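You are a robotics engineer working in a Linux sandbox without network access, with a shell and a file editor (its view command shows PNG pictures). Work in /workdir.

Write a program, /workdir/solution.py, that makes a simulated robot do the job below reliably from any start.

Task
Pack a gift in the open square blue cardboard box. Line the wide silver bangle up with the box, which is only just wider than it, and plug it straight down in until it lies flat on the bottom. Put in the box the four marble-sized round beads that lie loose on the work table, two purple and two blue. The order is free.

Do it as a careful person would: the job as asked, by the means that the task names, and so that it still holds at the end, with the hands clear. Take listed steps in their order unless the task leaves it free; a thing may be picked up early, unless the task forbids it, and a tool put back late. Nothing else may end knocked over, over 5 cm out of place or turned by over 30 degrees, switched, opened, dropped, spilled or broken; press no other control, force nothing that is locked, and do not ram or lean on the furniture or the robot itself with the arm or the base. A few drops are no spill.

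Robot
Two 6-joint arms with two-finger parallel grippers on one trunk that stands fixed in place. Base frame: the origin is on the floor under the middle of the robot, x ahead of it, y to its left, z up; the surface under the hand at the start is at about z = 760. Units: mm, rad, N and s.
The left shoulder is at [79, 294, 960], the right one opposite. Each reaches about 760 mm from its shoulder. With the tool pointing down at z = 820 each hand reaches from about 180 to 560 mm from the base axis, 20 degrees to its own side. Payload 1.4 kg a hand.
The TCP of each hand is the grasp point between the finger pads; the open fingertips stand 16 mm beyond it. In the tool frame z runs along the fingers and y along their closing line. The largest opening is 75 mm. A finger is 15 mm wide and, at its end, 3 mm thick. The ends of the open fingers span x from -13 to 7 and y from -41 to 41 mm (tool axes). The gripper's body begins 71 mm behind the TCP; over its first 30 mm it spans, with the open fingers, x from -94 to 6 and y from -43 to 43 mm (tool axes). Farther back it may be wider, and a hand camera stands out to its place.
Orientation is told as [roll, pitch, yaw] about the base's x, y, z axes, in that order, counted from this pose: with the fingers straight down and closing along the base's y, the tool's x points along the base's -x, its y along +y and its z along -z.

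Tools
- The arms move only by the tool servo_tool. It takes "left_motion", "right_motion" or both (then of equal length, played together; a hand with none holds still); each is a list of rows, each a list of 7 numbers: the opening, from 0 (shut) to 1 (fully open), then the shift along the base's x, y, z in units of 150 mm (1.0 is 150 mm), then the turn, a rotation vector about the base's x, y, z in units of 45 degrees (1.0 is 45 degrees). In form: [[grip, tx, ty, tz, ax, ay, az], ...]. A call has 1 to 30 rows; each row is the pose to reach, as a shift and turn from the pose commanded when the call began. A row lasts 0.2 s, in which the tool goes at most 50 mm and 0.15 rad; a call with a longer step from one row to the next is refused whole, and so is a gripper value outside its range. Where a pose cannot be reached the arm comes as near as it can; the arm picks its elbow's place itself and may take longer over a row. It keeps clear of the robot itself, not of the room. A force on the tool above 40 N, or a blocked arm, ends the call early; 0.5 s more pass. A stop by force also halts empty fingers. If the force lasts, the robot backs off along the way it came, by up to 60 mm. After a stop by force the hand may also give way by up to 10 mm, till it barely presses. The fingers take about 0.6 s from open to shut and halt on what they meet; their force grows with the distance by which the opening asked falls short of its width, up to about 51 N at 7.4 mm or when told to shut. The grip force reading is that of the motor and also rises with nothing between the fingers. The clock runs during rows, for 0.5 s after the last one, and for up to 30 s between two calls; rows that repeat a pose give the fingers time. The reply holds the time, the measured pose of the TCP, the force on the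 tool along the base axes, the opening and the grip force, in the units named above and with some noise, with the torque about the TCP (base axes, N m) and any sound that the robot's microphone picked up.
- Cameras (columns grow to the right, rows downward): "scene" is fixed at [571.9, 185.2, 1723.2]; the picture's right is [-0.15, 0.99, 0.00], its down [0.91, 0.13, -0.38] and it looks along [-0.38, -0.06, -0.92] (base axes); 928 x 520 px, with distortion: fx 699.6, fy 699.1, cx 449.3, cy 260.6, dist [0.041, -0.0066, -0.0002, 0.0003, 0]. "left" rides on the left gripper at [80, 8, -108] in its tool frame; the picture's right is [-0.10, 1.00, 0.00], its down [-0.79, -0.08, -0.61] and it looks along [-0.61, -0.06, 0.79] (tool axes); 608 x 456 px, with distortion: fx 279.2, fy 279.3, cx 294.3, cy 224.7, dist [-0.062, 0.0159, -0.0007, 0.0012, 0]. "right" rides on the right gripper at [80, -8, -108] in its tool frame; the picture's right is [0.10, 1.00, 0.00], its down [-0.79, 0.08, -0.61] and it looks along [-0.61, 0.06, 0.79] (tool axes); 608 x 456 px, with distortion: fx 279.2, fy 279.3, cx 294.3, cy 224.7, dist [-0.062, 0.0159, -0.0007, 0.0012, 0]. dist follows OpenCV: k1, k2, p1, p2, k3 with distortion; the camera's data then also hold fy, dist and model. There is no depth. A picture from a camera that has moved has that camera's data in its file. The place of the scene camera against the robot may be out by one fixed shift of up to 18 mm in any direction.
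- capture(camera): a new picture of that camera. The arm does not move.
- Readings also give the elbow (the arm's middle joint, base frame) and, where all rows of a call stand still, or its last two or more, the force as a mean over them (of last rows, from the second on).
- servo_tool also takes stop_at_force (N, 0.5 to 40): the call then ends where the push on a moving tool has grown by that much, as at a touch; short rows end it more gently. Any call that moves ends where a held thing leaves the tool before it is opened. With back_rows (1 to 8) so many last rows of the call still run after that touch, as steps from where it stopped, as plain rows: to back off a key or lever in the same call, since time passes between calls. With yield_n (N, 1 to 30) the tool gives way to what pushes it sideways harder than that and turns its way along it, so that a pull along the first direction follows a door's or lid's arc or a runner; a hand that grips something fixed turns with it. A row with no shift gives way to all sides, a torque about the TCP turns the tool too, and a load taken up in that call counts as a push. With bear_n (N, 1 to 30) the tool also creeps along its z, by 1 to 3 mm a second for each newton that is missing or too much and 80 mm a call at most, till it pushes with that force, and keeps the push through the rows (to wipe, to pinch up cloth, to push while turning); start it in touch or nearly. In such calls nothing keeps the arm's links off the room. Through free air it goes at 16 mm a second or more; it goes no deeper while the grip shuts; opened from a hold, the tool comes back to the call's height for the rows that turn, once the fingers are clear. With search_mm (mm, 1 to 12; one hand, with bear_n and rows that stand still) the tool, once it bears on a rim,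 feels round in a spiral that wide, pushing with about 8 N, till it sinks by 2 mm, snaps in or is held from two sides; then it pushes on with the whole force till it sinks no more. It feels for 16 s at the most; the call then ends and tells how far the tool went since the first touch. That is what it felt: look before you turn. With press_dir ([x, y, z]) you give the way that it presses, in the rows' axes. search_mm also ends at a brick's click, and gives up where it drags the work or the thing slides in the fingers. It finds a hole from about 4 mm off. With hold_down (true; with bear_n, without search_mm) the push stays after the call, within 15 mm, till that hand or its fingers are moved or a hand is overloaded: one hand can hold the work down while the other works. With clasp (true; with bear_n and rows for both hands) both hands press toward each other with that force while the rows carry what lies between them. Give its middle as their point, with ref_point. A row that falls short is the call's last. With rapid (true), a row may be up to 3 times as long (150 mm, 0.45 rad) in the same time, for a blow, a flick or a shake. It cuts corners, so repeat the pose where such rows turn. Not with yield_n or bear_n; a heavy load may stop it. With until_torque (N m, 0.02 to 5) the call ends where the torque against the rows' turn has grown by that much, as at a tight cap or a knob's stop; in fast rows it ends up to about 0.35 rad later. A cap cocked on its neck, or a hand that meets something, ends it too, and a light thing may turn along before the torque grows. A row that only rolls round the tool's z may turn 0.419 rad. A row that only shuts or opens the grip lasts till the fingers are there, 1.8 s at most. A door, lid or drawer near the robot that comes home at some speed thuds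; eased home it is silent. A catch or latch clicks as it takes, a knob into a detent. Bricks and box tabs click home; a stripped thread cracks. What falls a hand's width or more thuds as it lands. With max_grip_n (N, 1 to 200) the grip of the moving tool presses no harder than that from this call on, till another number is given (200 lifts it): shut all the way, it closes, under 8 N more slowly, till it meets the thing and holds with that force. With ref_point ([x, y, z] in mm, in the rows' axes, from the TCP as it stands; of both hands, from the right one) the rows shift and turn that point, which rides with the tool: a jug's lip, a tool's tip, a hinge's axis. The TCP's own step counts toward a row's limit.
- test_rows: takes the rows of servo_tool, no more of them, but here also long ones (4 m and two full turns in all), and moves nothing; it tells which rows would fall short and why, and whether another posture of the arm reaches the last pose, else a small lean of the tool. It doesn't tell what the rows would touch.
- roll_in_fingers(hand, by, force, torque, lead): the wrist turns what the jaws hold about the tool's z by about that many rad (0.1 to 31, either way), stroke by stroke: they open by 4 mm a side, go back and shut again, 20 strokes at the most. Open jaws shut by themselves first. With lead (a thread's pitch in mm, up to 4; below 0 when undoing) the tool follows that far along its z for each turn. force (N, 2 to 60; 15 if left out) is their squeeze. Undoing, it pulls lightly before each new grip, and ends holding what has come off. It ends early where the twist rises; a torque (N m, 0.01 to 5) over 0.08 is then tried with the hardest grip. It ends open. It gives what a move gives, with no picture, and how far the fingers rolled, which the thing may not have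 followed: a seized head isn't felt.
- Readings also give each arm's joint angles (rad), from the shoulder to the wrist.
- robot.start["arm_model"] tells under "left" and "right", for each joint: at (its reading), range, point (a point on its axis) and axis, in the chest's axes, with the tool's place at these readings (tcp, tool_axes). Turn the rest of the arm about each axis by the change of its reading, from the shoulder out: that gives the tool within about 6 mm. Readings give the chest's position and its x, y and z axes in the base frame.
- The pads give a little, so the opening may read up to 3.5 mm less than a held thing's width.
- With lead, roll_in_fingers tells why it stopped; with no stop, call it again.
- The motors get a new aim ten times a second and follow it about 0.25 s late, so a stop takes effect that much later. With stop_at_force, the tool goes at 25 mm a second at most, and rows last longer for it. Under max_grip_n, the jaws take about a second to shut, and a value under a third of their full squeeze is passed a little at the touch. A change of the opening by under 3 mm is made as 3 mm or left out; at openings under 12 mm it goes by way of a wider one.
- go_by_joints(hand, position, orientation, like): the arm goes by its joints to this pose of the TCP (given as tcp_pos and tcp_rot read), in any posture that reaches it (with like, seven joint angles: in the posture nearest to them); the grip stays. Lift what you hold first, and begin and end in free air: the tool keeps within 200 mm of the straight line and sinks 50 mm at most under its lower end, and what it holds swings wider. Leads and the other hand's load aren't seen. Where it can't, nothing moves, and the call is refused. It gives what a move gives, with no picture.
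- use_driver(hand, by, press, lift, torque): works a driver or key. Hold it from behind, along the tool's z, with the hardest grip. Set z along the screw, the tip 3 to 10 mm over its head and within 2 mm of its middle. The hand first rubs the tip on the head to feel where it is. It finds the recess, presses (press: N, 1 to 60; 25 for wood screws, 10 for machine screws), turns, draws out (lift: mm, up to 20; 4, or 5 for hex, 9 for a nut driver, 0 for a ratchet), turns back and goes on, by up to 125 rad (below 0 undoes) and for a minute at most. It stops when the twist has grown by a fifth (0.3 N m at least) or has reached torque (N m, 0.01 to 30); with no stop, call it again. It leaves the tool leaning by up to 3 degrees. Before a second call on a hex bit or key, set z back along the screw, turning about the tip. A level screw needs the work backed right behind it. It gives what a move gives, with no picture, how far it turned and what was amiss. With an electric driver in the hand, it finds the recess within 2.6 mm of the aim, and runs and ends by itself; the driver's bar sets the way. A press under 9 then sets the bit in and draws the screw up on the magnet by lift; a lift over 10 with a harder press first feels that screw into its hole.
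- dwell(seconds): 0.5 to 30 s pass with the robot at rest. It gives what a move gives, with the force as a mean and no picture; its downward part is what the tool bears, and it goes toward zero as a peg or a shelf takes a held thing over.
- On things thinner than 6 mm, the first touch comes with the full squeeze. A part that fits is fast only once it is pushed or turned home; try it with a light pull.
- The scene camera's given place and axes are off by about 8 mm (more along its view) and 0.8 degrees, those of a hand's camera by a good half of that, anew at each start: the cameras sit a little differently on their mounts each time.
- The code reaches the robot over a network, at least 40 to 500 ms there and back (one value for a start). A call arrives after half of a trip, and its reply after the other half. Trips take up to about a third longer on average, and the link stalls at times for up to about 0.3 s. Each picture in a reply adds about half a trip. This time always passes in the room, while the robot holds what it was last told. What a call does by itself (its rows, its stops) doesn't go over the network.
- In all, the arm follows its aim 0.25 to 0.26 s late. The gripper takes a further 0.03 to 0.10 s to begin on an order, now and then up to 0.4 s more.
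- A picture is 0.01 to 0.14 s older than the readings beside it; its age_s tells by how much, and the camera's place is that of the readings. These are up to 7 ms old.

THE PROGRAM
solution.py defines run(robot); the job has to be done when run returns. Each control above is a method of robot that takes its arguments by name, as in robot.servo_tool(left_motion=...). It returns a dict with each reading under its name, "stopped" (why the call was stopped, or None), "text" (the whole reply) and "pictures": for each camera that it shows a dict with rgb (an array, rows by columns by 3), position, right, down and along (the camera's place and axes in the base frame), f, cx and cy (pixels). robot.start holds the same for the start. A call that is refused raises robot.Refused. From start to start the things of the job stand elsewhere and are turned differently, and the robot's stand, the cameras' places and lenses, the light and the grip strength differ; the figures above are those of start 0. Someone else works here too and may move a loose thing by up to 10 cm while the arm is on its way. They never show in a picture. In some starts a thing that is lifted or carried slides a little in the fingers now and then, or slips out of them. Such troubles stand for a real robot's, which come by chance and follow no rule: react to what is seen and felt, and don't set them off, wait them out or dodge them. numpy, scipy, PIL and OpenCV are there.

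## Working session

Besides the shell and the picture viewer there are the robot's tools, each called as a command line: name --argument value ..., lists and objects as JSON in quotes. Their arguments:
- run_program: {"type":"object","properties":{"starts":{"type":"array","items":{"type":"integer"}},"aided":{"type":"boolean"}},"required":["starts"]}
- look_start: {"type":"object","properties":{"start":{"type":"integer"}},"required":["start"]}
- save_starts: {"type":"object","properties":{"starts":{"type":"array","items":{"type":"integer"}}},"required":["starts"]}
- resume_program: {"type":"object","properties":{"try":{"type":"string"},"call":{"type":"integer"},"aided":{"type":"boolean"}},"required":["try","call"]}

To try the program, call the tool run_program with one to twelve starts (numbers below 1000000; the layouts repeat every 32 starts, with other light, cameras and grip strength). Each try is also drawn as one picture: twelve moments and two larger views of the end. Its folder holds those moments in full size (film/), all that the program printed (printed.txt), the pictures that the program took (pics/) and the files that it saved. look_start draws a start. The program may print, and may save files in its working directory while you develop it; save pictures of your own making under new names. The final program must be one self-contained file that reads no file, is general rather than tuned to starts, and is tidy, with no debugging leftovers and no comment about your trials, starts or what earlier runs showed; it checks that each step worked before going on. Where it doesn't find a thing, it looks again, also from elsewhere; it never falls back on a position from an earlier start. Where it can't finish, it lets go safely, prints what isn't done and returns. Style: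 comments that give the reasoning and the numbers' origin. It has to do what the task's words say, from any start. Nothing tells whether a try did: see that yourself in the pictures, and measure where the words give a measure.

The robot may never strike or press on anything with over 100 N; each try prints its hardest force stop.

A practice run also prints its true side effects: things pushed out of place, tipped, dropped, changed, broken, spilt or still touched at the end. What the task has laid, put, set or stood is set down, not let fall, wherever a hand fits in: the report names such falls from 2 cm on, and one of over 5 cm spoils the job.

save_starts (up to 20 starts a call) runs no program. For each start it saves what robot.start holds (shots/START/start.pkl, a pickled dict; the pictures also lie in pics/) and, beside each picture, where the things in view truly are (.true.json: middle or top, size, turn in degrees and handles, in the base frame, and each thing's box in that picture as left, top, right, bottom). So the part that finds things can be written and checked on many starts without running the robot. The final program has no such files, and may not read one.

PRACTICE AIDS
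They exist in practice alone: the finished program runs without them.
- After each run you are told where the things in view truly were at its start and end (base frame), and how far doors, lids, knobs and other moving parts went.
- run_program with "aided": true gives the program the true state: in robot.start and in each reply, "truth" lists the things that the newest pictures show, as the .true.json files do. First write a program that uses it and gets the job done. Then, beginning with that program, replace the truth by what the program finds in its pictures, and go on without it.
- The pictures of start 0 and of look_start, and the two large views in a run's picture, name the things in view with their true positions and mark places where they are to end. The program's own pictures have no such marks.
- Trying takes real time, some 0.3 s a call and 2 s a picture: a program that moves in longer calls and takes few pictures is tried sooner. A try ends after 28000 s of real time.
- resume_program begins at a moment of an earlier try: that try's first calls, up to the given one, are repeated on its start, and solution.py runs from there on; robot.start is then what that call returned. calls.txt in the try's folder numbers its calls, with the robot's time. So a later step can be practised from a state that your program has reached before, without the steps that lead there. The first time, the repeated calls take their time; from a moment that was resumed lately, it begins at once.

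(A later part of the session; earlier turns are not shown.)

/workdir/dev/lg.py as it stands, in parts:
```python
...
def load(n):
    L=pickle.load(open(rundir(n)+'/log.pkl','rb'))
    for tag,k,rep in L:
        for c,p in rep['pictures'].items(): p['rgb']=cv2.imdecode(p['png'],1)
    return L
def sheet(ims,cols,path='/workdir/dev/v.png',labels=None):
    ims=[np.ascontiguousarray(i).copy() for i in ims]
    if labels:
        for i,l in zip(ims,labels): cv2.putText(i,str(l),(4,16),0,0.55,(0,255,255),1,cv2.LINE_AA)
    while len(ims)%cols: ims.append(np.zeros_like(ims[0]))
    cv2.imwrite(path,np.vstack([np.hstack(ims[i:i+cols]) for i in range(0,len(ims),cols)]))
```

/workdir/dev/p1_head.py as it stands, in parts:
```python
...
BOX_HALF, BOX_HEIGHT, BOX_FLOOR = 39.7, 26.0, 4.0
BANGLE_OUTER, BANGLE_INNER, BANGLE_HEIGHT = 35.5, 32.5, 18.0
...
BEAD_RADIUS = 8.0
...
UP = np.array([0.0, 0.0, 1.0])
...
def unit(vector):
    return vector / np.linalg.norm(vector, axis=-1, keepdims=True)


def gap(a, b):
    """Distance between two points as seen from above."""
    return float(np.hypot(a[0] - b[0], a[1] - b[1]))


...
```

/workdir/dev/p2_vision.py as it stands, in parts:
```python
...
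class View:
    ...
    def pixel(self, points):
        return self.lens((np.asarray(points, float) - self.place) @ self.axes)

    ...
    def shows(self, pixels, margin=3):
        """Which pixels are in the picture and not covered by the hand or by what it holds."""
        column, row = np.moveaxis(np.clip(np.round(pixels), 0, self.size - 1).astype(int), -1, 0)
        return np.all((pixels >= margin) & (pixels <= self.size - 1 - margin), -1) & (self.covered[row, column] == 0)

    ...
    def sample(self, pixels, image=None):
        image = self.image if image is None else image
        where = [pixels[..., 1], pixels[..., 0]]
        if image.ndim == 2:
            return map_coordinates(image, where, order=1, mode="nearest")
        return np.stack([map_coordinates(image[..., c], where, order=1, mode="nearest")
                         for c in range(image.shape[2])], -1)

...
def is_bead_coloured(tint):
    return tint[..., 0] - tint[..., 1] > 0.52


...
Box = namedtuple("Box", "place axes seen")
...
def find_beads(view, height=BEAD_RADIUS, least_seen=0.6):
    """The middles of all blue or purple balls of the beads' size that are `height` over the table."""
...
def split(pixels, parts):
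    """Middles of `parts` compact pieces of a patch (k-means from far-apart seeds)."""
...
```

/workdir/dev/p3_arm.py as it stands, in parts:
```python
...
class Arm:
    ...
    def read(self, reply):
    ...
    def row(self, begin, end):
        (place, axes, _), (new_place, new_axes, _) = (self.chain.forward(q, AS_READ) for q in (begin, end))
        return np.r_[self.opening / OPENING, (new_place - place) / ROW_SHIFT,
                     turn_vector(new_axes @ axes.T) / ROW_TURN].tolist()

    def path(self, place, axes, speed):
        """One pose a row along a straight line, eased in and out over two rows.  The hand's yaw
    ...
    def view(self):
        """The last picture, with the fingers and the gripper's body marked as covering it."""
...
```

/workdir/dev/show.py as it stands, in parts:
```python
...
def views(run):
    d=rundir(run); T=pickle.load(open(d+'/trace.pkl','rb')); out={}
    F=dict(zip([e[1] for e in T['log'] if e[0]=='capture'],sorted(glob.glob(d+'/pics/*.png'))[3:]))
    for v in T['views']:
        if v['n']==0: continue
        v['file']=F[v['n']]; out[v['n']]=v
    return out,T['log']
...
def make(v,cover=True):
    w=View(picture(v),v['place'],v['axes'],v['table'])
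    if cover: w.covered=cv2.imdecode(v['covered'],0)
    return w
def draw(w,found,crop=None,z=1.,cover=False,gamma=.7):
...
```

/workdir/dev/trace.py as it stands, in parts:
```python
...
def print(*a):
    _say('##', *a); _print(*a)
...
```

run_program --starts '[32,33,35,36,37,44,45,46,47]' --aided true

```text
start 32: the program ran to its end; ended at 244 s after 174 calls; force stops 0; side effects: none; picture: runs/025_start32/film.png
truly, at the start (base frame, mm): silver bangle middle [436.0, 153.0, 769.0], turned 56.0 degrees; gift box middle [299.0, 93.0, 773.0], turned -158.0 degrees; large amethyst bead middle [273.0, -19.0, 768.0], turned 113.0 degrees; large amethyst bead middle [311.0, 436.0, 768.0], turned -63.0 degrees; large lapis bead middle [455.0, -203.0, 768.0], turned 22.0 degrees; large lapis bead middle [425.0, -38.0, 768.0], turned -152.0 degrees; round pendant blank middle [566.0, -32.0, 761.0], turned -90.0 degrees; chain-nose pliers middle [580.0, 147.0, 764.0], turned -90.0 degrees; peacock pendant middle [588.0, 47.0, 766.0], turned -90.0 degrees; flat-nose pliers middle [607.0, 373.0, 764.0], turned -18.0 degrees; chain-nose pliers handle middle [616.0, 155.0, 764.0], turned to -0.0 degrees (shut 17.0, open 0.0); wire-wrapped silk bead middle [626.0, 6.0, 765.0], turned -91.0 degrees; round-nose pliers handle middle [589.0, -215.0, 764.0], turned to -0.0 degrees (shut 17.0, open 0.0); flat-nose pliers handle middle [610.0, 408.0, 764.0], turned to -0.0 degrees (shut 17.0, open 0.0); wire-wrapped silk bead middle [633.0, 84.0, 765.0], turned -128.0 degrees; round-nose pliers middle [613.0, -242.0, 764.0], turned 28.0 degrees
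truly, at the end (base frame, mm): silver bangle middle [306.0, 110.0, 773.0], turned 38.0 degrees; gift box middle [306.0, 110.0, 773.0], turned -153.0 degrees; large amethyst bead middle [314.0, 96.0, 772.0], turned -62.0 degrees; large amethyst bead middle [287.0, 114.0, 772.0], turned -129.0 degrees; large lapis bead middle [311.0, 117.0, 772.0], turned 68.0 degrees; large lapis bead middle [299.0, 103.0, 772.0], turned -141.0 degrees; leather polishing block middle [570.0, -480.0, 772.0], turned -20.0 degrees; howlite bead middle [560.0, -305.0, 764.0], turned 4.0 degrees; measuring jug middle [620.0, -680.0, 832.0], turned 155.0 degrees
truly, parts that move: chain-nose pliers handle turns from 17 (shut) to 0 (open) degrees: -0 at the start, -0 to -0 on the way, -0 at the end; round-nose pliers handle turns from 17 (shut) to 0 (open) degrees: -0 at the start, -0 to -0 on the way, -0 at the end; flat-nose pliers handle turns from 17 (shut) to 0 (open) degrees: -0 at the start, -0 to -0 on the way, -0 at the end; kitchen scale tare button slides from 0 (shut) to 2 (open) mm: -0 at the start, -0 to -0 on the way, -0 at the end
shove moved 4.2 along 3.3 across 1.1 height 1.9
level [ -2.2  14.7 -12.6] 12.9 0.4
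seat 0.4 lean 0.8 seen 0.88
bead set at [-12.2   9.4 -22.1] for [-12.  10.   0.]
bead set at [  9.7  -5.2 -21.1] for [ 8. -6.  0.]
bead set at [ 16.5 -14.3  -8.6] for [ 8. -8.  0.]
bead set at [ -9.1  -7.4 -21.9] for [-10.  -8.   0.]
bead set at [ 0.  -5.6 -6. ] for [ -8. -14.   0.]
bead set at [ -8.6 -17.6  -8.6] for [ -8. -14.   0.]
bead set at [  5.3   7.1 -20. ] for [6. 8. 0.]
seen 3 packed 4
seen 4 packed 4

start 33: the program ran to its end; ended at 215 s after 165 calls; force stops 0; side effects: none; picture: runs/025_start33/film.png
truly, at the start (base frame, mm): silver bangle middle [380.0, 260.0, 769.0], turned 3.0 degrees; gift box middle [414.0, 48.0, 773.0], turned -94.0 degrees; large amethyst bead middle [313.0, -301.0, 768.0], turned 20.0 degrees; large amethyst bead middle [266.0, 387.0, 768.0], turned 56.0 degrees; large lapis bead middle [296.0, -238.0, 768.0], turned -101.0 degrees; large lapis bead middle [287.0, -132.0, 768.0], turned -18.0 degrees; chain-nose pliers middle [580.0, 97.0, 764.0], turned -90.0 degrees; round pendant blank middle [566.0, -82.0, 761.0], turned -90.0 degrees; flat-nose pliers middle [607.0, 323.0, 764.0], turned -18.0 degrees; chain-nose pliers handle middle [616.0, 105.0, 764.0], turned to -0.0 degrees (shut 17.0, open 0.0); peacock pendant middle [588.0, -3.0, 766.0], turned -90.0 degrees; round-nose pliers handle middle [589.0, -265.0, 764.0], turned to -0.0 degrees (shut 17.0, open 0.0); turquoise bead middle [575.0, 405.0, 764.0], turned -43.0 degrees; flat-nose pliers handle middle [610.0, 358.0, 764.0], turned to -0.0 degrees (shut 17.0, open 0.0); stone bead link middle [609.0, -18.0, 764.0], turned -90.0 degrees; stone bead link middle [609.0, 13.0, 764.0], turned 90.0 degrees
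truly, at the end (base frame, mm): silver bangle middle [416.0, 43.0, 773.0], turned -23.0 degrees; gift box middle [416.0, 43.0, 773.0], turned -93.0 degrees; large amethyst bead middle [411.0, 35.0, 772.0], turned 63.0 degrees; large amethyst bead middle [435.0, 35.0, 772.0], turned -53.0 degrees; large lapis bead middle [429.0, 58.0, 772.0], turned -71.0 degrees; large lapis bead middle [407.0, 59.0, 772.0], turned 0.0 degrees; leather polishing block middle [570.0, -530.0, 772.0], turned -20.0 degrees; howlite bead middle [560.0, -355.0, 764.0], turned 4.0 degrees
truly, parts that move: chain-nose pliers handle turns from 17 (shut) to 0 (open) degrees: -0 at the start, -0 to -0 on the way, -0 at the end; round-nose pliers handle turns from 17 (shut) to 0 (open) degrees: -0 at the start, -0 to -0 on the way, -0 at the end; flat-nose pliers handle turns from 17 (shut) to 0 (open) degrees: -0 at the start, -0 to -0 on the way, -0 at the end
shove moved 3.6 along 3.5 across -1.6 height 0.3
level [ -6.4  -2.  -14.2] 6.1 2.5
seat -0.2 lean 0.8 seen 0.90
bead set at [ 13.4  -8.2 -18.6] for [12. -8.  0.]
bead set at [-11.3   7.9 -20.8] for [-12.   8.   0.]
bead set at [  4.5  10.1 -20. ] for [ 4. 10.  0.]
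bead set at [11.3  6.3 -5.4] for [-2. -4.  0.]
bead set at [14.7  9.2 -5.6] for [4. 0. 0.]
bead set at [ -5.2  -8.4 -17.2] for [ -6. -10.   0.]
seen 4 packed 4

start 35: the program ran to its end; ended at 293 s after 209 calls; force stops 0; side effects: none; picture: runs/025_start35/film.png
truly, at the start (base frame, mm): silver bangle middle [518.0, 104.0, 769.0], turned 138.0 degrees; gift box middle [435.0, -146.0, 773.0], turned -68.0 degrees; large amethyst bead middle [323.0, -186.0, 768.0], turned -155.0 degrees; large amethyst bead middle [318.0, 111.0, 768.0], turned -5.0 degrees; large lapis bead middle [440.0, -237.0, 768.0], turned 9.0 degrees; large lapis bead middle [332.0, -87.0, 768.0], turned 64.0 degrees; round pendant blank middle [616.0, -132.0, 761.0], turned -90.0 degrees; round-nose pliers handle middle [639.0, -315.0, 764.0], turned to -0.0 degrees (shut 17.0, open 0.0); howlite bead middle [610.0, -405.0, 764.0], turned 4.0 degrees; round-nose pliers middle [663.0, -342.0, 764.0], turned 28.0 degrees; steel bench block middle [640.0, 470.0, 769.0], turned -84.0 degrees; peacock pendant middle [638.0, -53.0, 766.0], turned -90.0 degrees; stone bead link middle [659.0, -68.0, 764.0], turned -90.0 degrees; wire-wrapped silk bead middle [676.0, -94.0, 765.0], turned -91.0 degrees; flat-nose pliers middle [657.0, 273.0, 764.0], turned -18.0 degrees; stone bead link middle [689.0, -118.0, 764.0], turned 174.0 degrees
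truly, at the end (base frame, mm): silver bangle middle [393.0, -89.0, 773.0], turned 95.0 degrees; gift box middle [393.0, -89.0, 773.0], turned -70.0 degrees; large amethyst bead middle [377.0, -98.0, 772.0], turned -145.0 degrees; large amethyst bead middle [401.0, -102.0, 772.0], turned -31.0 degrees; large lapis bead middle [415.0, -83.0, 772.0], turned 93.0 degrees; large lapis bead middle [388.0, -80.0, 772.0], turned 85.0 degrees; leather polishing block middle [620.0, -580.0, 772.0], turned -20.0 degrees; howlite bead middle [610.0, -405.0, 764.0], turned 4.0 degrees
truly, parts that move: round-nose pliers handle turns from 17 (shut) to 0 (open) degrees: -0 at the start, -0 to -0 on the way, -0 at the end; chain-nose pliers handle turns from 17 (shut) to 0 (open) degrees: -0 at the start, -0 to -0 on the way, -0 at the end; flat-nose pliers handle turns from 17 (shut) to 0 (open) degrees: -0 at the start, -0 to -0 on the way, -0 at the end
shove moved 3.5 along 4.4 across 0.8 height 1.4
level [-11.7   0.4 -13.6] 10.9 2.8
seat 0.2 lean 0.9 seen 0.89
bead set at [-11.3  -7.5 -21.7] for [-12.  -8.   0.]
bead set at [  9.8   8.5 -21.2] for [10.  8.  0.]
bead set at [ -7.3   7.9 -20. ] for [-8. 10.  0.]
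bead set at [  6.9 -10.8 -20.4] for [  8. -10.   0.]
seen 4 packed 4

start 36: the program ran to its end; ended at 274 s after 208 calls; force stops 0; side effects: none; picture: runs/025_start36/film.png
truly, at the start (base frame, mm): silver bangle middle [415.0, 219.0, 769.0], turned -154.0 degrees; gift box middle [400.0, 99.0, 773.0], turned -13.0 degrees; large amethyst bead middle [444.0, -73.0, 768.0], turned 154.0 degrees; large amethyst bead middle [374.0, 376.0, 768.0], turned 71.0 degrees; large lapis bead middle [326.0, -343.0, 768.0], turned -115.0 degrees; large lapis bead middle [351.0, -215.0, 768.0], turned 129.0 degrees; round pendant blank middle [616.0, -32.0, 761.0], turned -90.0 degrees; round-nose pliers handle middle [639.0, -215.0, 764.0], turned to -0.0 degrees (shut 17.0, open 0.0); round-nose pliers middle [663.0, -242.0, 764.0], turned 28.0 degrees; peacock pendant middle [638.0, 47.0, 766.0], turned -90.0 degrees; stone bead link middle [659.0, 32.0, 764.0], turned -90.0 degrees; wire-wrapped silk bead middle [676.0, 6.0, 765.0], turned -91.0 degrees; stone bead link middle [689.0, -18.0, 764.0], turned 174.0 degrees; stone bead link middle [659.0, 63.0, 764.0], turned 90.0 degrees; turquoise bead middle [625.0, 455.0, 764.0], turned -43.0 degrees
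truly, at the end (base frame, mm): silver bangle middle [389.0, 97.0, 773.0], turned -171.0 degrees; gift box middle [389.0, 97.0, 773.0], turned -12.0 degrees; large amethyst bead middle [395.0, 103.0, 772.0], turned 172.0 degrees; large amethyst bead middle [366.0, 95.0, 772.0], turned -1.0 degrees; large lapis bead middle [403.0, 117.0, 772.0], turned -53.0 degrees; large lapis bead middle [391.0, 85.0, 772.0], turned 155.0 degrees; leather polishing block middle [620.0, -480.0, 772.0], turned -20.0 degrees; turquoise bead middle [625.0, 455.0, 764.0], turned -43.0 degrees; copper disc middle [615.0, 635.0, 761.0], turned -90.0 degrees; steel bench block middle [640.0, 570.0, 769.0], turned -84.0 degrees
truly, parts that move: round-nose pliers handle turns from 17 (shut) to 0 (open) degrees: -0 at the start, -0 to -0 on the way, -0 at the end; chain-nose pliers handle turns from 17 (shut) to 0 (open) degrees: -0 at the start, -0 to -0 on the way, -0 at the end; flat-nose pliers handle turns from 17 (shut) to 0 (open) degrees: -0 at the start, -0 to -0 on the way, -0 at the end; kitchen scale tare button slides from 0 (shut) to 2 (open) mm: -0 at the start, -0 to -0 on the way, -0 at the end
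shove moved 4.7 along 2.6 across -1.2 height -0.5
level [-10.2  -0.7 -14.2] 9.1 1.7
seat -0.2 lean 0.4 seen 0.88
bead set at [-13.2   9.  -21.7] for [-12.   8.   0.]
bead set at [  8.9  13.3 -19.9] for [10. 12.  0.]
bead set at [  4.9  -7.2 -20.8] for [ 4. -8.  0.]
bead set at [ 0.2 15.3 -8.6] for [-6.  8.  0.]
bead set at [13.3 16.7 -4. ] for [ 8. 10.  0.]
bead set at [  7.2   5.9 -20.7] for [ 8. 10.  0.]
seen 2 packed 4
seen 3 packed 4
seen 3 packed 4
a bead can't be found
Not done: only 3 of the 4 beads are in the box.

start 37: the program ran to its end; ended at 210 s after 143 calls; force stops 0; side effects: none; picture: runs/025_start37/film.png
truly, at the start (base frame, mm): silver bangle middle [390.0, 85.0, 769.0], turned -42.0 degrees; gift box middle [354.0, -109.0, 773.0], turned 83.0 degrees; large amethyst bead middle [343.0, -247.0, 768.0], turned -40.0 degrees; large amethyst bead middle [446.0, 268.0, 768.0], turned 79.0 degrees; large lapis bead middle [406.0, -257.0, 768.0], turned -53.0 degrees; large lapis bead middle [422.0, -113.0, 768.0], turned 19.0 degrees; chain-nose pliers middle [630.0, 47.0, 764.0], turned -90.0 degrees; chain-nose pliers handle middle [666.0, 55.0, 764.0], turned to -0.0 degrees (shut 17.0, open 0.0); peacock pendant middle [638.0, -53.0, 766.0], turned -90.0 degrees; round pendant blank middle [616.0, -132.0, 761.0], turned -90.0 degrees; flat-nose pliers middle [657.0, 273.0, 764.0], turned -18.0 degrees; wire-wrapped silk bead middle [683.0, -16.0, 765.0], turned -128.0 degrees
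truly, at the end (base frame, mm): silver bangle middle [339.0, -103.0, 773.0], turned -59.0 degrees; gift box middle [339.0, -103.0, 773.0], turned 85.0 degrees; large amethyst bead middle [357.0, -93.0, 772.0], turned -27.0 degrees; large amethyst bead middle [333.0, -94.0, 772.0], turned 29.0 degrees; large lapis bead middle [321.0, -118.0, 772.0], turned -40.0 degrees; large lapis bead middle [341.0, -108.0, 772.0], turned 27.0 degrees; leather polishing block middle [620.0, -580.0, 772.0], turned -20.0 degrees; howlite bead middle [610.0, -405.0, 764.0], turned 4.0 degrees
truly, parts that move: chain-nose pliers handle turns from 17 (shut) to 0 (open) degrees: -0 at the start, -0 to -0 on the way, -0 at the end; round-nose pliers handle turns from 17 (shut) to 0 (open) degrees: -0 at the start, -0 to -0 on the way, -0 at the end; flat-nose pliers handle turns from 17 (shut) to 0 (open) degrees: -0 at the start, -0 to -0 on the way, -0 at the end
shove moved 5.5 along 2.8 across 1.5 height 2.6
level [-16.2   1.3 -11.9] 11.1 -0.7
seat 0.5 lean 1.0 seen 0.85
bead set at [ 12.4   6.9 -20.4] for [12.  6.  0.]
bead set at [-11.   -8.5 -20.4] for [-12.  -8.   0.]
bead set at [  0.9  -4.6 -19.9] for [ 2. -6.  0.]
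bead set at [ -6.9   9.4 -20.1] for [-8. 10.  0.]
seen 4 packed 4

start 44: the program ran to its end; ended at 292 s after 210 calls; force stops 0; side effects: none; picture: runs/025_start44/film.png
truly, at the start (base frame, mm): silver bangle middle [317.0, 110.0, 769.0], turned 102.0 degrees; gift box middle [351.0, -75.0, 773.0], turned -127.0 degrees; large amethyst bead middle [365.0, -308.0, 768.0], turned -19.0 degrees; large amethyst bead middle [334.0, 379.0, 768.0], turned -110.0 degrees; large lapis bead middle [441.0, -377.0, 768.0], turned 156.0 degrees; large lapis bead middle [341.0, -158.0, 768.0], turned 65.0 degrees; chain-nose pliers middle [580.0, 97.0, 764.0], turned -90.0 degrees; peacock pendant middle [588.0, -3.0, 766.0], turned -90.0 degrees; round pendant blank middle [566.0, -82.0, 761.0], turned -90.0 degrees; stone bead link middle [609.0, 13.0, 764.0], turned 90.0 degrees; chain-nose pliers handle middle [616.0, 105.0, 764.0], turned to -0.0 degrees (shut 17.0, open 0.0); stone bead link middle [609.0, -18.0, 764.0], turned -90.0 degrees; round-nose pliers handle middle [589.0, -265.0, 764.0], turned to -0.0 degrees (shut 17.0, open 0.0); howlite bead middle [560.0, -355.0, 764.0], turned 4.0 degrees; wire-wrapped silk bead middle [633.0, 34.0, 765.0], turned -128.0 degrees; round-nose pliers middle [613.0, -292.0, 764.0], turned 28.0 degrees
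truly, at the end (base frame, mm): silver bangle middle [343.0, -65.0, 773.0], turned 85.0 degrees; gift box middle [343.0, -66.0, 773.0], turned -129.0 degrees; large amethyst bead middle [359.0, -48.0, 772.0], turned -31.0 degrees; large amethyst bead middle [350.0, -65.0, 772.0], turned 89.0 degrees; large lapis bead middle [331.0, -74.0, 772.0], turned -152.0 degrees; large lapis bead middle [343.0, -50.0, 772.0], turned 67.0 degrees; leather polishing block middle [570.0, -530.0, 772.0], turned -20.0 degrees; howlite bead middle [560.0, -355.0, 764.0], turned 4.0 degrees
truly, parts that move: chain-nose pliers handle turns from 17 (shut) to 0 (open) degrees: -0 at the start, -0 to -0 on the way, -0 at the end; round-nose pliers handle turns from 17 (shut) to 0 (open) degrees: -0 at the start, -0 to -0 on the way, -0 at the end; flat-nose pliers handle turns from 17 (shut) to 0 (open) degrees: -0 at the start, -0 to -0 on the way, -0 at the end; kitchen scale tare button slides from 0 (shut) to 2 (open) mm: -0 at the start, -0 to -0 on the way, -0 at the end
shove moved 3.4 along 4.1 across -0.6 height 1.3
level [-12.2   2.8 -14.7] 11.5 2.8
seat 0.1 lean 0.2 seen 0.89
bead set at [ -7.4 -10.2 -20.5] for [ -8. -10.   0.]
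bead set at [ 10.7  10.7 -20.9] for [10. 10.  0.]
bead set at [19.2 13.9 -6.2] for [10.  8.  0.]
bead set at [  2.9   6.  -21.2] for [2. 6. 0.]
bead set at [ 8.   3.3 -7.5] for [-12. -10.   0.]
bead set at [-11.6 -10.1 -21.8] for [-12. -10.   0.]
seen 2 packed 4
seen 2 packed 4
seen 4 packed 4

start 45: the program ran to its end; ended at 266 s after 209 calls; force stops 0; side effects: none; picture: runs/025_start45/film.png
truly, at the start (base frame, mm): silver bangle middle [450.0, 244.0, 769.0], turned 151.0 degrees; gift box middle [465.0, 106.0, 773.0], turned -39.0 degrees; large amethyst bead middle [374.0, -281.0, 768.0], turned -136.0 degrees; large amethyst bead middle [460.0, 329.0, 768.0], turned 127.0 degrees; large lapis bead middle [348.0, -203.0, 768.0], turned -134.0 degrees; large lapis bead middle [473.0, -84.0, 768.0], turned -108.0 degrees; round pendant blank middle [616.0, -32.0, 761.0], turned -90.0 degrees; round-nose pliers handle middle [639.0, -215.0, 764.0], turned to -0.0 degrees (shut 17.0, open 0.0); round-nose pliers middle [663.0, -242.0, 764.0], turned 28.0 degrees; peacock pendant middle [638.0, 47.0, 766.0], turned -90.0 degrees; wire-wrapped silk bead middle [676.0, 6.0, 765.0], turned -91.0 degrees; turquoise bead middle [625.0, 455.0, 764.0], turned -43.0 degrees; stone bead link middle [659.0, 63.0, 764.0], turned 90.0 degrees
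truly, at the end (base frame, mm): silver bangle middle [464.0, 112.0, 773.0], turned 133.0 degrees; gift box middle [464.0, 112.0, 773.0], turned -37.0 degrees; large amethyst bead middle [453.0, 109.0, 772.0], turned -65.0 degrees; large amethyst bead middle [441.0, 120.0, 772.0], turned 83.0 degrees; large lapis bead middle [473.0, 123.0, 772.0], turned -96.0 degrees; large lapis bead middle [475.0, 104.0, 772.0], turned -94.0 degrees; leather polishing block middle [620.0, -480.0, 772.0], turned -20.0 degrees; turquoise bead middle [625.0, 455.0, 764.0], turned -43.0 degrees; copper disc middle [615.0, 635.0, 761.0], turned -90.0 degrees; steel bench block middle [640.0, 570.0, 769.0], turned -84.0 degrees
truly, parts that move: round-nose pliers handle turns from 17 (shut) to 0 (open) degrees: -0 at the start, -0 to -0 on the way, -0 at the end; chain-nose pliers handle turns from 17 (shut) to 0 (open) degrees: -0 at the start, -0 to -0 on the way, -0 at the end; flat-nose pliers handle turns from 17 (shut) to 0 (open) degrees: -0 at the start, -0 to -0 on the way, -0 at the end; kitchen scale tare button slides from 0 (shut) to 2 (open) mm: -0 at the start, -0 to -0 on the way, -0 at the end
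shove moved 3.5 along 3.4 across 1.7 height -1.0
level [ -4.3   7.1 -12.5] 7.3 2.1
seat -0.5 lean 1.1 seen 0.91
bead set at [-13.8   6.3 -21.9] for [-14.   6.   0.]
bead set at [  7.9  -7.5 -20.5] for [ 8. -6.  0.]
bead set at [  1.4  10.8 -21.1] for [ 2. 12.  0.]
bead set at [-10.5  -3.3 -21.3] for [-10.  -6.   0.]
seen 3 packed 4
seen 4 packed 4

start 46: the program ran to its end; ended at 314 s after 249 calls; force stops 0; side effects: none; picture: runs/025_start46/film.png
truly, at the start (base frame, mm): silver bangle middle [501.0, 225.0, 769.0], turned 94.0 degrees; gift box middle [472.0, 121.0, 773.0], turned -11.0 degrees; large amethyst bead middle [444.0, -247.0, 768.0], turned -77.0 degrees; large amethyst bead middle [499.0, 291.0, 768.0], turned -176.0 degrees; large lapis bead middle [398.0, -339.0, 768.0], turned 27.0 degrees; large lapis bead middle [463.0, -69.0, 768.0], turned -82.0 degrees; round pendant blank middle [616.0, -32.0, 761.0], turned -90.0 degrees; round-nose pliers handle middle [639.0, -215.0, 764.0], turned to -0.0 degrees (shut 17.0, open 0.0); howlite bead middle [610.0, -305.0, 764.0], turned 4.0 degrees; round-nose pliers middle [663.0, -242.0, 764.0], turned 28.0 degrees; peacock pendant middle [638.0, 47.0, 766.0], turned -90.0 degrees; steel bench block middle [640.0, 570.0, 769.0], turned -84.0 degrees
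truly, at the end (base frame, mm): silver bangle middle [463.0, 109.0, 773.0], turned 78.0 degrees; gift box middle [463.0, 109.0, 773.0], turned -15.0 degrees; large amethyst bead middle [464.0, 103.0, 772.0], turned -25.0 degrees; large amethyst bead middle [443.0, 116.0, 772.0], turned 153.0 degrees; large lapis bead middle [457.0, 125.0, 772.0], turned 2.0 degrees; large lapis bead middle [486.0, 115.0, 772.0], turned -142.0 degrees; leather polishing block middle [620.0, -480.0, 772.0], turned -20.0 degrees
truly, parts that move: round-nose pliers handle turns from 17 (shut) to 0 (open) degrees: -0 at the start, -0 to -0 on the way, -0 at the end; chain-nose pliers handle turns from 17 (shut) to 0 (open) degrees: -0 at the start, -0 to -0 on the way, -0 at the end; flat-nose pliers handle turns from 17 (shut) to 0 (open) degrees: -0 at the start, -0 to -0 on the way, -0 at the end; kitchen scale tare button slides from 0 (shut) to 2 (open) mm: -0 at the start, -0 to -0 on the way, -0 at the end
shove moved 6.0 along 2.0 across -0.1 height 0.4
level [ -6.2  -2.4 -13.2] 6.5 2.3
seat -0.7 lean 1.5 seen 0.89
bead set at [-13.1   6.2 -20.9] for [-14.   6.   0.]
bead set at [  7.1  -4.  -21.2] for [ 8. -4.  0.]
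bead set at [-0.2  2.8 -9. ] for [-2.  6.  0.]
bead set at [ -2.7   2.8 -21.2] for [-2.  6.  0.]
bead set at [ 7.9 -6.1 -6.4] for [10. -4.  0.]
bead set at [ 6.5 -4.2 -8.1] for [10. -4.  0.]
bead set at [-11.8   5.5  -8.6] for [-14.   8.   0.]
bead set at [ -0.5 -12.3 -21. ] for [ -6. -10.   0.]
seen 4 packed 4

start 47: the program ran to its end; ended at 347 s after 220 calls; force stops 0; side effects: none; picture: runs/025_start47/film.png
truly, at the start (base frame, mm): silver bangle middle [408.0, 97.0, 769.0], turned 87.0 degrees; gift box middle [532.0, 51.0, 773.0], turned -129.0 degrees; large amethyst bead middle [437.0, -213.0, 768.0], turned -2.0 degrees; large amethyst bead middle [446.0, 235.0, 768.0], turned 82.0 degrees; large lapis bead middle [376.0, -332.0, 768.0], turned -77.0 degrees; large lapis bead middle [478.0, -110.0, 768.0], turned 12.0 degrees; round pendant blank middle [616.0, -82.0, 761.0], turned -90.0 degrees; turquoise bead middle [625.0, 405.0, 764.0], turned -43.0 degrees; round-nose pliers handle middle [639.0, -265.0, 764.0], turned to -0.0 degrees (shut 17.0, open 0.0); peacock pendant middle [638.0, -3.0, 766.0], turned -90.0 degrees; steel bench block middle [640.0, 520.0, 769.0], turned -84.0 degrees; stone bead link middle [659.0, -18.0, 764.0], turned -90.0 degrees; howlite bead middle [610.0, -355.0, 764.0], turned 4.0 degrees; wire-wrapped silk bead middle [676.0, -44.0, 765.0], turned -91.0 degrees; round-nose pliers middle [663.0, -292.0, 764.0], turned 28.0 degrees; stone bead link middle [659.0, 13.0, 764.0], turned 90.0 degrees
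truly, at the end (base frame, mm): silver bangle middle [525.0, 68.0, 773.0], turned 89.0 degrees; gift box middle [525.0, 68.0, 773.0], turned -130.0 degrees; large amethyst bead middle [524.0, 57.0, 772.0], turned 52.0 degrees; large amethyst bead middle [542.0, 58.0, 772.0], turned 70.0 degrees; large lapis bead middle [538.0, 88.0, 772.0], turned -26.0 degrees; large lapis bead middle [512.0, 76.0, 772.0], turned 32.0 degrees; leather polishing block middle [620.0, -530.0, 772.0], turned -20.0 degrees; howlite bead middle [610.0, -355.0, 764.0], turned 4.0 degrees; steel bench block middle [640.0, 520.0, 769.0], turned -84.0 degrees; turquoise bead middle [625.0, 405.0, 764.0], turned -43.0 degrees
truly, parts that move: round-nose pliers handle turns from 17 (shut) to 0 (open) degrees: -0 at the start, -0 to -0 on the way, -0 at the end; chain-nose pliers handle turns from 17 (shut) to 0 (open) degrees: -0 at the start, -0 to -0 on the way, -0 at the end; flat-nose pliers handle turns from 17 (shut) to 0 (open) degrees: -0 at the start, -0 to -0 on the way, -0 at the end; kitchen scale tare button slides from 0 (shut) to 2 (open) mm: -0 at the start, -0 to -0 on the way, -0 at the end
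shove moved 9.6 along -1.2 across 2.2 height -3.7
level [-10.8   7.9 -19.6] 9.3 2.4
seat -1.0 lean 1.4 seen 0.90
bead set at [ 12.4  -7.1 -18.6] for [12. -8.  0.]
bead set at [-16.4   6.6 -20.4] for [-14.   8.   0.]
bead set at [  4.2   9.4 -21.4] for [ 4. 10.  0.]
bead set at [ -0.  -10.5 -19.5] for [ -2. -12.   0.]
seen 3 packed 4
seen 4 packed 4
```

```bash
cd /workdir/dev; cat lg.py show.py; grep -n -B3 "## seen" ../runs/025_start36/trace.txt | grep capture;  grep -n -B3 "## seen" ../runs/025_start44/trace.txt | grep capture
```

```text
import pickle,cv2,numpy as np,glob
def rundir(n):
    a=str(n).split('_'); return sorted(glob.glob(f'/workdir/runs/{int(a[0]):03d}_start'+(a[1] if len(a)>1 else '*')))[0]
def load(n):
    L=pickle.load(open(rundir(n)+'/log.pkl','rb'))
    for tag,k,rep in L:
        for c,p in rep['pictures'].items(): p['rgb']=cv2.imdecode(p['png'],1)
    return L
def sheet(ims,cols,path='/workdir/dev/v.png',labels=None):
    ims=[np.ascontiguousarray(i).copy() for i in ims]
    if labels:
        for i,l in zip(ims,labels): cv2.putText(i,str(l),(4,16),0,0.55,(0,255,255),1,cv2.LINE_AA)
    while len(ims)%cols: ims.append(np.zeros_like(ims[0]))
    cv2.imwrite(path,np.vstack([np.hstack(ims[i:i+cols]) for i in range(0,len(ims),cols)]))
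"""show.py run n1 n2 ... [-r raw] [-z zoom x0 y0 x1 y1]: pictures with overlays"""
import sys,pickle,glob
from lg import sheet,rundir
exec(open('/workdir/dev/p1_head.py').read()+open('/workdir/dev/p2_vision.py').read())
def views(run):
    d=rundir(run); T=pickle.load(open(d+'/trace.pkl','rb')); out={}
    F=dict(zip([e[1] for e in T['log'] if e[0]=='capture'],sorted(glob.glob(d+'/pics/*.png'))[3:]))
    for v in T['views']:
        if v['n']==0: continue
        v['file']=F[v['n']]; out[v['n']]=v
    return out,T['log']
def picture(v): return dict(v['pic'],rgb=cv2.imread(v['file'])[...,::-1].copy())
def make(v,cover=True):
    w=View(picture(v),v['place'],v['axes'],v['table'])
    if cover: w.covered=cv2.imdecode(v['covered'],0)
    return w
def draw(w,found,crop=None,z=1.,cover=False,gamma=.7):
    x0,y0,x1,y1=crop or (0,0,*w.size)
    im=(255*(w.image[...,::-1]/255)**gamma).astype(np.uint8)
    if cover: im[cv2.morphologyEx(w.covered,cv2.MORPH_GRADIENT,np.ones((2,2)))>0]=(255,255,0)
    im=cv2.resize(np.ascontiguousarray(im[y0:y1,x0:x1]),None,fx=z,fy=z,interpolation=cv2.INTER_CUBIC)
    def dots(uv,c):
        for q in (uv-[x0,y0]+.5)*z-.5:
            if np.abs(q).max()<5000: cv2.circle(im,tuple(np.round(q*16).astype(int)),12,c,-1,cv2.LINE_AA,4)
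    for k,x in found:
        if k=='Box': dots(box_outline(w,x[0],x[1])[1][::3],(0,0,255))
        if k=='Ring': dots(w.pixel(circle(x[0],x[1],BANGLE_RIM,60)),(0,255,0))
        if k=='Bead': dots(w.pixel(circle(x[1],unit(x[1]-w.place),8,16)),(0,255,255))
    return im
if __name__=='__main__':
    a=sys.argv[1:]; raw='-r' in a; cov='-c' in a; a=[x for x in a if x not in('-r','-c')]; crop=None; z=1.; cols=None
    if '-n' in a: i=a.index('-n'); cols=int(a[i+1]); a=a[:i]+a[i+2:]
    if '-z' in a: i=a.index('-z'); z=float(a[i+1]); crop=tuple(map(int,a[i+2:i+6])); a=a[:i]
    V,_=views(a[0]); ns=list(map(int,a[1:]))
    ims=[draw(make(V[n]),[] if raw else V[n]['found'],crop,z,cov) for n in ns]
    H,W=max(i.shape[0] for i in ims),max(i.shape[1] for i in ims)
    ims=[cv2.copyMakeBorder(i,0,H-i.shape[0],0,W-i.shape[1],0) for i in ims]
    sheet(ims,cols or min(len(ims),max(1,1700//W)),labels=ns)
205-[158] capture right
210-[160] capture right
215-[162] capture right
259-[205] capture right
264-[207] capture right
269-[209] capture right
```

```bash
cd /workdir/dev; python3 - <<'E'
from show import *
ims=[];labels=[]
for run,ns in (('25_36',(158,160,162)),('25_44',(205,207,209))):
    V,_=views(run)
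    for n in ns:
        w=make(V[n]); box=[x for k,x in V[n]['found'] if k=='Box'][-1]
        c=w.pixel(box[0]+UP*12).astype(int)
        ims.append(draw(w,V[n]['found'],(c[0]-70,c[1]-60,c[0]+70,c[1]+60),3.6)); labels.append(f'{run} {n}')
sheet(ims,3,labels=labels)
E
```

```text
Traceback (most recent call last):
  File "<stdin>", line 6, in <module>
IndexError: list index out of range
```

View /workdir/dev/v.png

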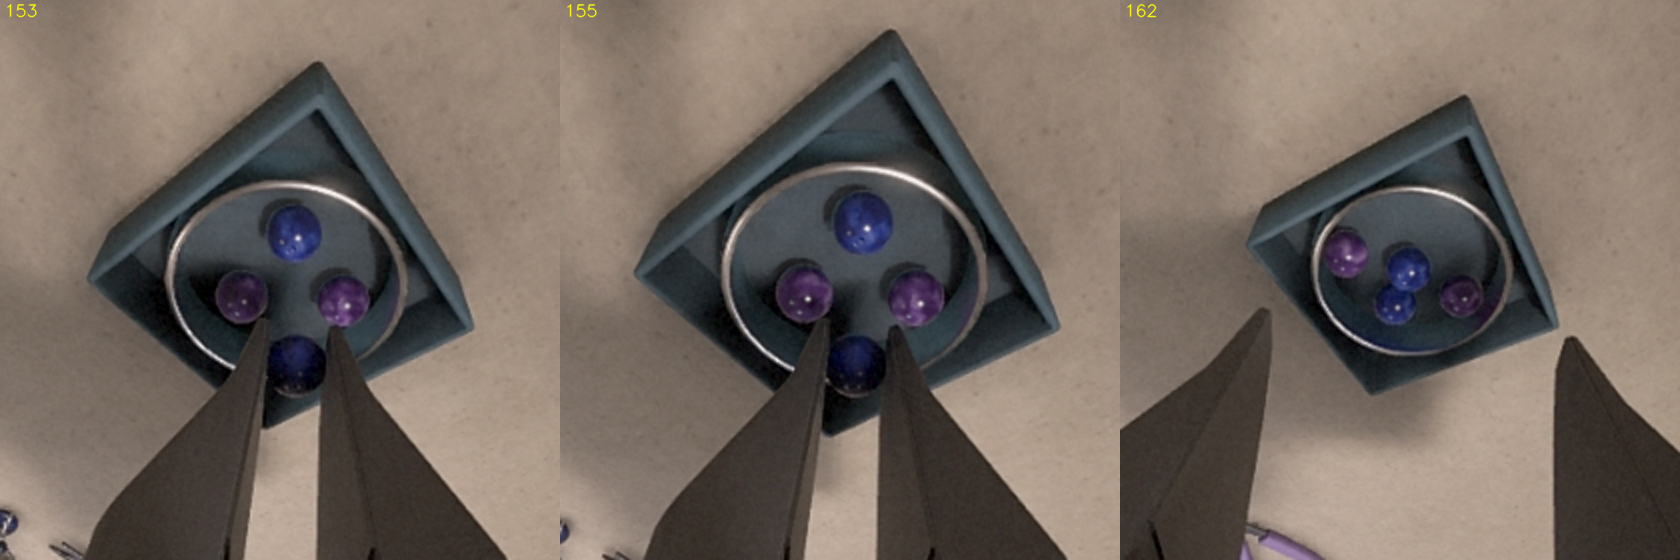

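```bash
cd /workdir/dev; python3 - <<'E'
s=open('show.py').read()
s=s.replace("v['file']=F[v['n']]; out[v['n']]=v","v['file']=F[v['n']]\n        if v['n'] in out: v['before']=out[v['n']]\n        out[v['n']]=v")
open('show.py','w').write(s)
E
python3 - <<'E'
import sys; sys.path.insert(0,'/workdir/dev')
from show import *
ims=[];labels=[]
for run,ns in (('25_36',(158,160,162)),('25_44',(205,207,209))):
    V,_=views(run)
    for n in ns:
        w=make(V[n]); b=V[n].get('before',V[n]); box=[x for k,x in b['found'] if k=='Box'][-1]
        c=make(b).pixel(box[0]+UP*12).astype(int)
        ims.append(draw(w,V[n]['found'],(c[0]-70,c[1]-60,c[0]+70,c[1]+60),3.6)); labels.append(f'{run} {n}')
sheet(ims,3,labels=labels)
E
```

```text
(no output)
```

View /workdir/dev/v.png

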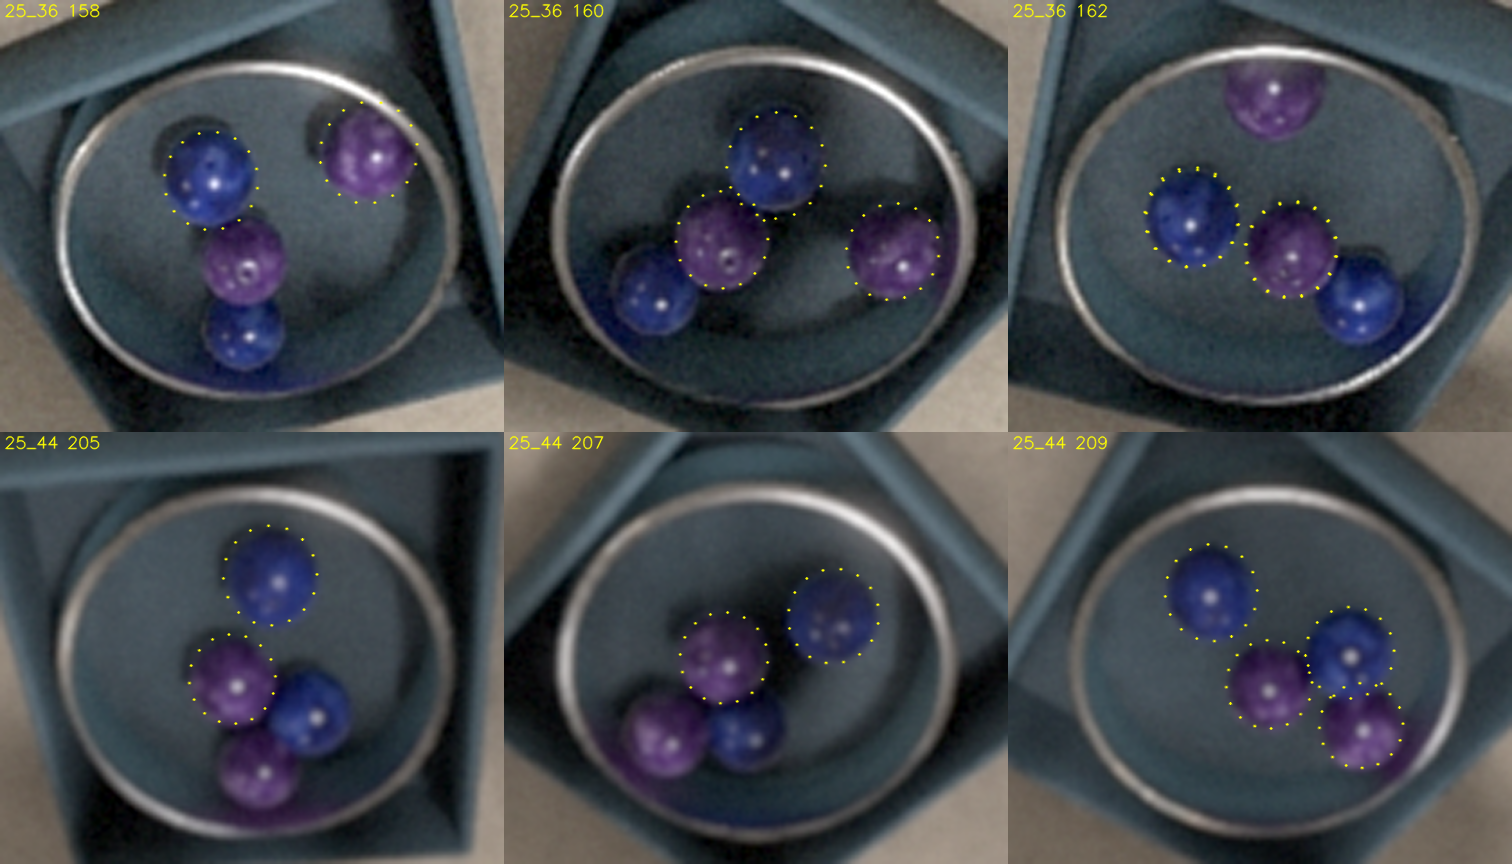

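```bash
cd /workdir/dev; cat > mk_inbox.py <<'E'
from show import *
import os
D=[]
for d in sorted(glob.glob('/workdir/runs/0*_start*')):
    name=os.path.basename(d); r=int(name[:3])
    if r<15 or r in(22,23,24) or not os.path.exists(d+'/trace.pkl'): continue
    run=f'{r}_{name.split("start")[1]}'
    try: V,log=views(run)
    except Exception as e: print(run,e); continue
    T={e[1]:e[3].get('truth') or [] for e in log[1:] if e[0]=='capture'}
    for n,v in V.items():
        b=v.get('before',v); boxes=[x for k,x in b['found'] if k=='Box']
        t=T.get(n,[]); tb=[x for x in t if x['name']=='gift box']; tr=[x for x in t if x['name']=='silver bangle']
        if not boxes or not tb or not tr or gap(tb[0]['centre'],tr[0]['centre'])>4 or tr[0]['centre'][2]>775: continue
        c=np.array(tb[0]['centre'])
        beads=[np.array(x['centre'])-c for x in t if x['name'].startswith('large') and gap(x['centre'],c)<30 and x['centre'][2]<775]
        held=any(x['name'].startswith('large') and x['centre'][2]>780 for x in t)
        b=dict(b); b.pop('before',None)
        D.append(dict(run=run,n=n,v=b,box=boxes[-1],beads=beads,held=held,scene=b['pic']['f']>500))
pickle.dump(D,open('inbox.pkl','wb')); print(len(D),sum(d['held'] for d in D),sum(d['scene'] for d in D))
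E
python3 mk_inbox.py
cat > t_inbox.py <<'E'
from show import *
D=pickle.load(open('inbox.pkl','rb'))
def old(view,box):
    view.table=box.place[2]
    return [(b,1) for b in find_beads(view, BOX_FLOOR + BEAD_RADIUS, 0.4) if gap(b, box.place) < BANGLE_INNER - BEAD_RADIUS + 3]
def new(view,box,least=0.2,clear=1.25):
    grid = np.stack(np.mgrid[-40:41, -40:41], -1)
    places = box.place + np.dstack([grid, np.full(grid.shape[:2], BOX_FLOOR + BEAD_RADIUS)])
    pixels = view.pixel(places)
    left = is_bead_coloured(view.sample(pixels, view.tint)) & view.shows(pixels)
    ray = unit(places[40, 40] - view.place)
    def ball(offsets, radius):
        return np.sum(offsets ** 2, -1) - (offsets @ ray[:2]) ** 2 < radius ** 2
    kernel = ball(grid[25:56, 25:56], BEAD_RADIUS).astype(float)
    free = np.linalg.norm(grid, axis=2) < BANGLE_INNER - BEAD_RADIUS + 2
    out=[]
    for _ in range(5):
        share = cv2.filter2D(left.astype(float), -1, kernel / kernel.sum()) * free
        best = np.unravel_index(np.argmax(share), share.shape)
        if share[best] < least: break
        out.append((places[best], share[best]))
        left &= ~ball(grid - grid[best], BEAD_RADIUS + 1)
        free &= np.linalg.norm(grid - grid[best], axis=2) > 2 * BEAD_RADIUS - 4
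    return out
if __name__=='__main__':
  R=[]
  for d in D:
    w=make(d['v']); box=Box(*d['box']); row={}
    for name,f in (('old',old),('new',new)):
        F=[(p-box.place,s) for p,s in f(w,box)]; T=list(d['beads']); res=[]
        for p,s in F:
            e=[gap(p,t) for t in T]
            if e and min(e)<8: T.pop(int(np.argmin(e))); res.append((s,min(e)))
            else: res.append((s,None))
        row[name]=(res,len(T))
    R.append((d,row))
  pickle.dump(R,open('inbox_res.pkl','wb'))
  for kind,sel in (('open',lambda d:not d['held'] and not d['scene']),('held',lambda d:d['held']),('scene',lambda d:d['scene'])):
    S=[r for d,r in R if sel(d)]; n=sum(len(d['beads']) for d,r in R if sel(d))
    for name in('old','new'):
        tp=np.array([x for r in S for x in r[name][0] if x[1] is not None]); fp=sorted(round(x[0],2) for r in S for x in r[name][0] if x[1] is None)
        print(kind,name,len(S),'views',n,'beads; found',len(tp),'err',np.percentile(tp[:,1],[50,90,100]).round(1),'low shares',np.sort(tp[:,0])[:12].round(2),'false',fp[::-1][:14],len(fp))
E
python3 t_inbox.py
```

```text
342 192 6
open old 144 views 207 beads; found 177 err [1.1 2.2 4.3] low shares [1. 1. 1. 1. 1. 1. 1. 1. 1. 1. 1. 1.] false [] 0
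open new 144 views 207 beads; found 203 err [1.4 2.2 6.1] low shares [0.28 0.31 0.4  0.5  0.5  0.51 0.51 0.52 0.53 0.53 0.53 0.58] false [np.float64(1.0), np.float64(1.0)] 2
held old 192 views 336 beads; found 242 err [1.  1.7 3.6] low shares [1. 1. 1. 1. 1. 1. 1. 1. 1. 1. 1. 1.] false [] 0
held new 192 views 336 beads; found 292 err [1.4 2.8 7.2] low shares [0.2  0.22 0.23 0.24 0.24 0.25 0.26 0.26 0.27 0.27 0.29 0.32] false [np.float64(0.25), np.float64(0.2)] 2
scene old 6 views 10 beads; found 4 err [1.7 2.5 2.6] low shares [1. 1. 1. 1.] false [] 0
scene new 6 views 10 beads; found 10 err [1.  1.5 2.2] low shares [0.69 0.84 0.85 0.93 0.94 0.95 0.97 0.98 0.99 1.  ] false [] 0
```

```bash
cd /workdir/dev; python3 - <<'E'
from t_inbox import *
R=pickle.load(open('inbox_res.pkl','rb')); ims=[];lab=[]
for d,r in R:
    res,miss=r['new']
    if not d['held'] and (miss or any(e is None or s<0.45 for s,e in res)):
        print(d['run'],d['n'],[(round(s,2),e and round(e,1)) for s,e in res],miss,[b.round() for b in d['beads']])
        w=make(d['v']); box=Box(*d['box']); c=w.pixel(box.place+UP*12).astype(int)
        ims.append(draw(w,[('Bead',(p,p)) for p,s in new(w,box)],(c[0]-70,c[1]-60,c[0]+70,c[1]+60),2.8)); lab.append(f"{d['run']} {d['n']}")
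sheet(ims,4,labels=lab)
E
```

```text
25_44 205 [(np.float64(1.0), None), (np.float64(0.91), 1.0), (np.float64(0.68), 2.2), (np.float64(0.58), 1.0), (np.float64(0.5), 4.1)] 0 [array([16., 18., -1.]), array([ 7.,  1., -1.]), array([-12.,  -8.,  -1.]), array([ 0., 16., -1.])]
25_44 207 [(np.float64(1.0), None), (np.float64(0.91), 1.4), (np.float64(0.67), 1.0), (np.float64(0.53), 4.1), (np.float64(0.4), 4.2)] 0 [array([16., 18., -1.]), array([ 7.,  1., -1.]), array([-12.,  -8.,  -1.]), array([ 0., 16., -1.])]
25_46 133 [(np.float64(0.78), 4.0), (np.float64(0.28), 6.1)] 0 [array([-14.,   5.,  -1.]), array([ 8., -3., -1.])]Traceback (most recent call last):
  File "<stdin>", line 8, in <module>
  File "/workdir/dev/show.py", line 23, in draw
    im=cv2.resize(np.ascontiguousarray(im[y0:y1,x0:x1]),None,fx=z,fy=z,interpolation=cv2.INTER_CUBIC)
cv2.error: OpenCV(4.12.0) /io/opencv/modules/imgproc/src/resize.cpp:4208: error: (-215:Assertion failed) !ssize.empty() in function 'resize'
```

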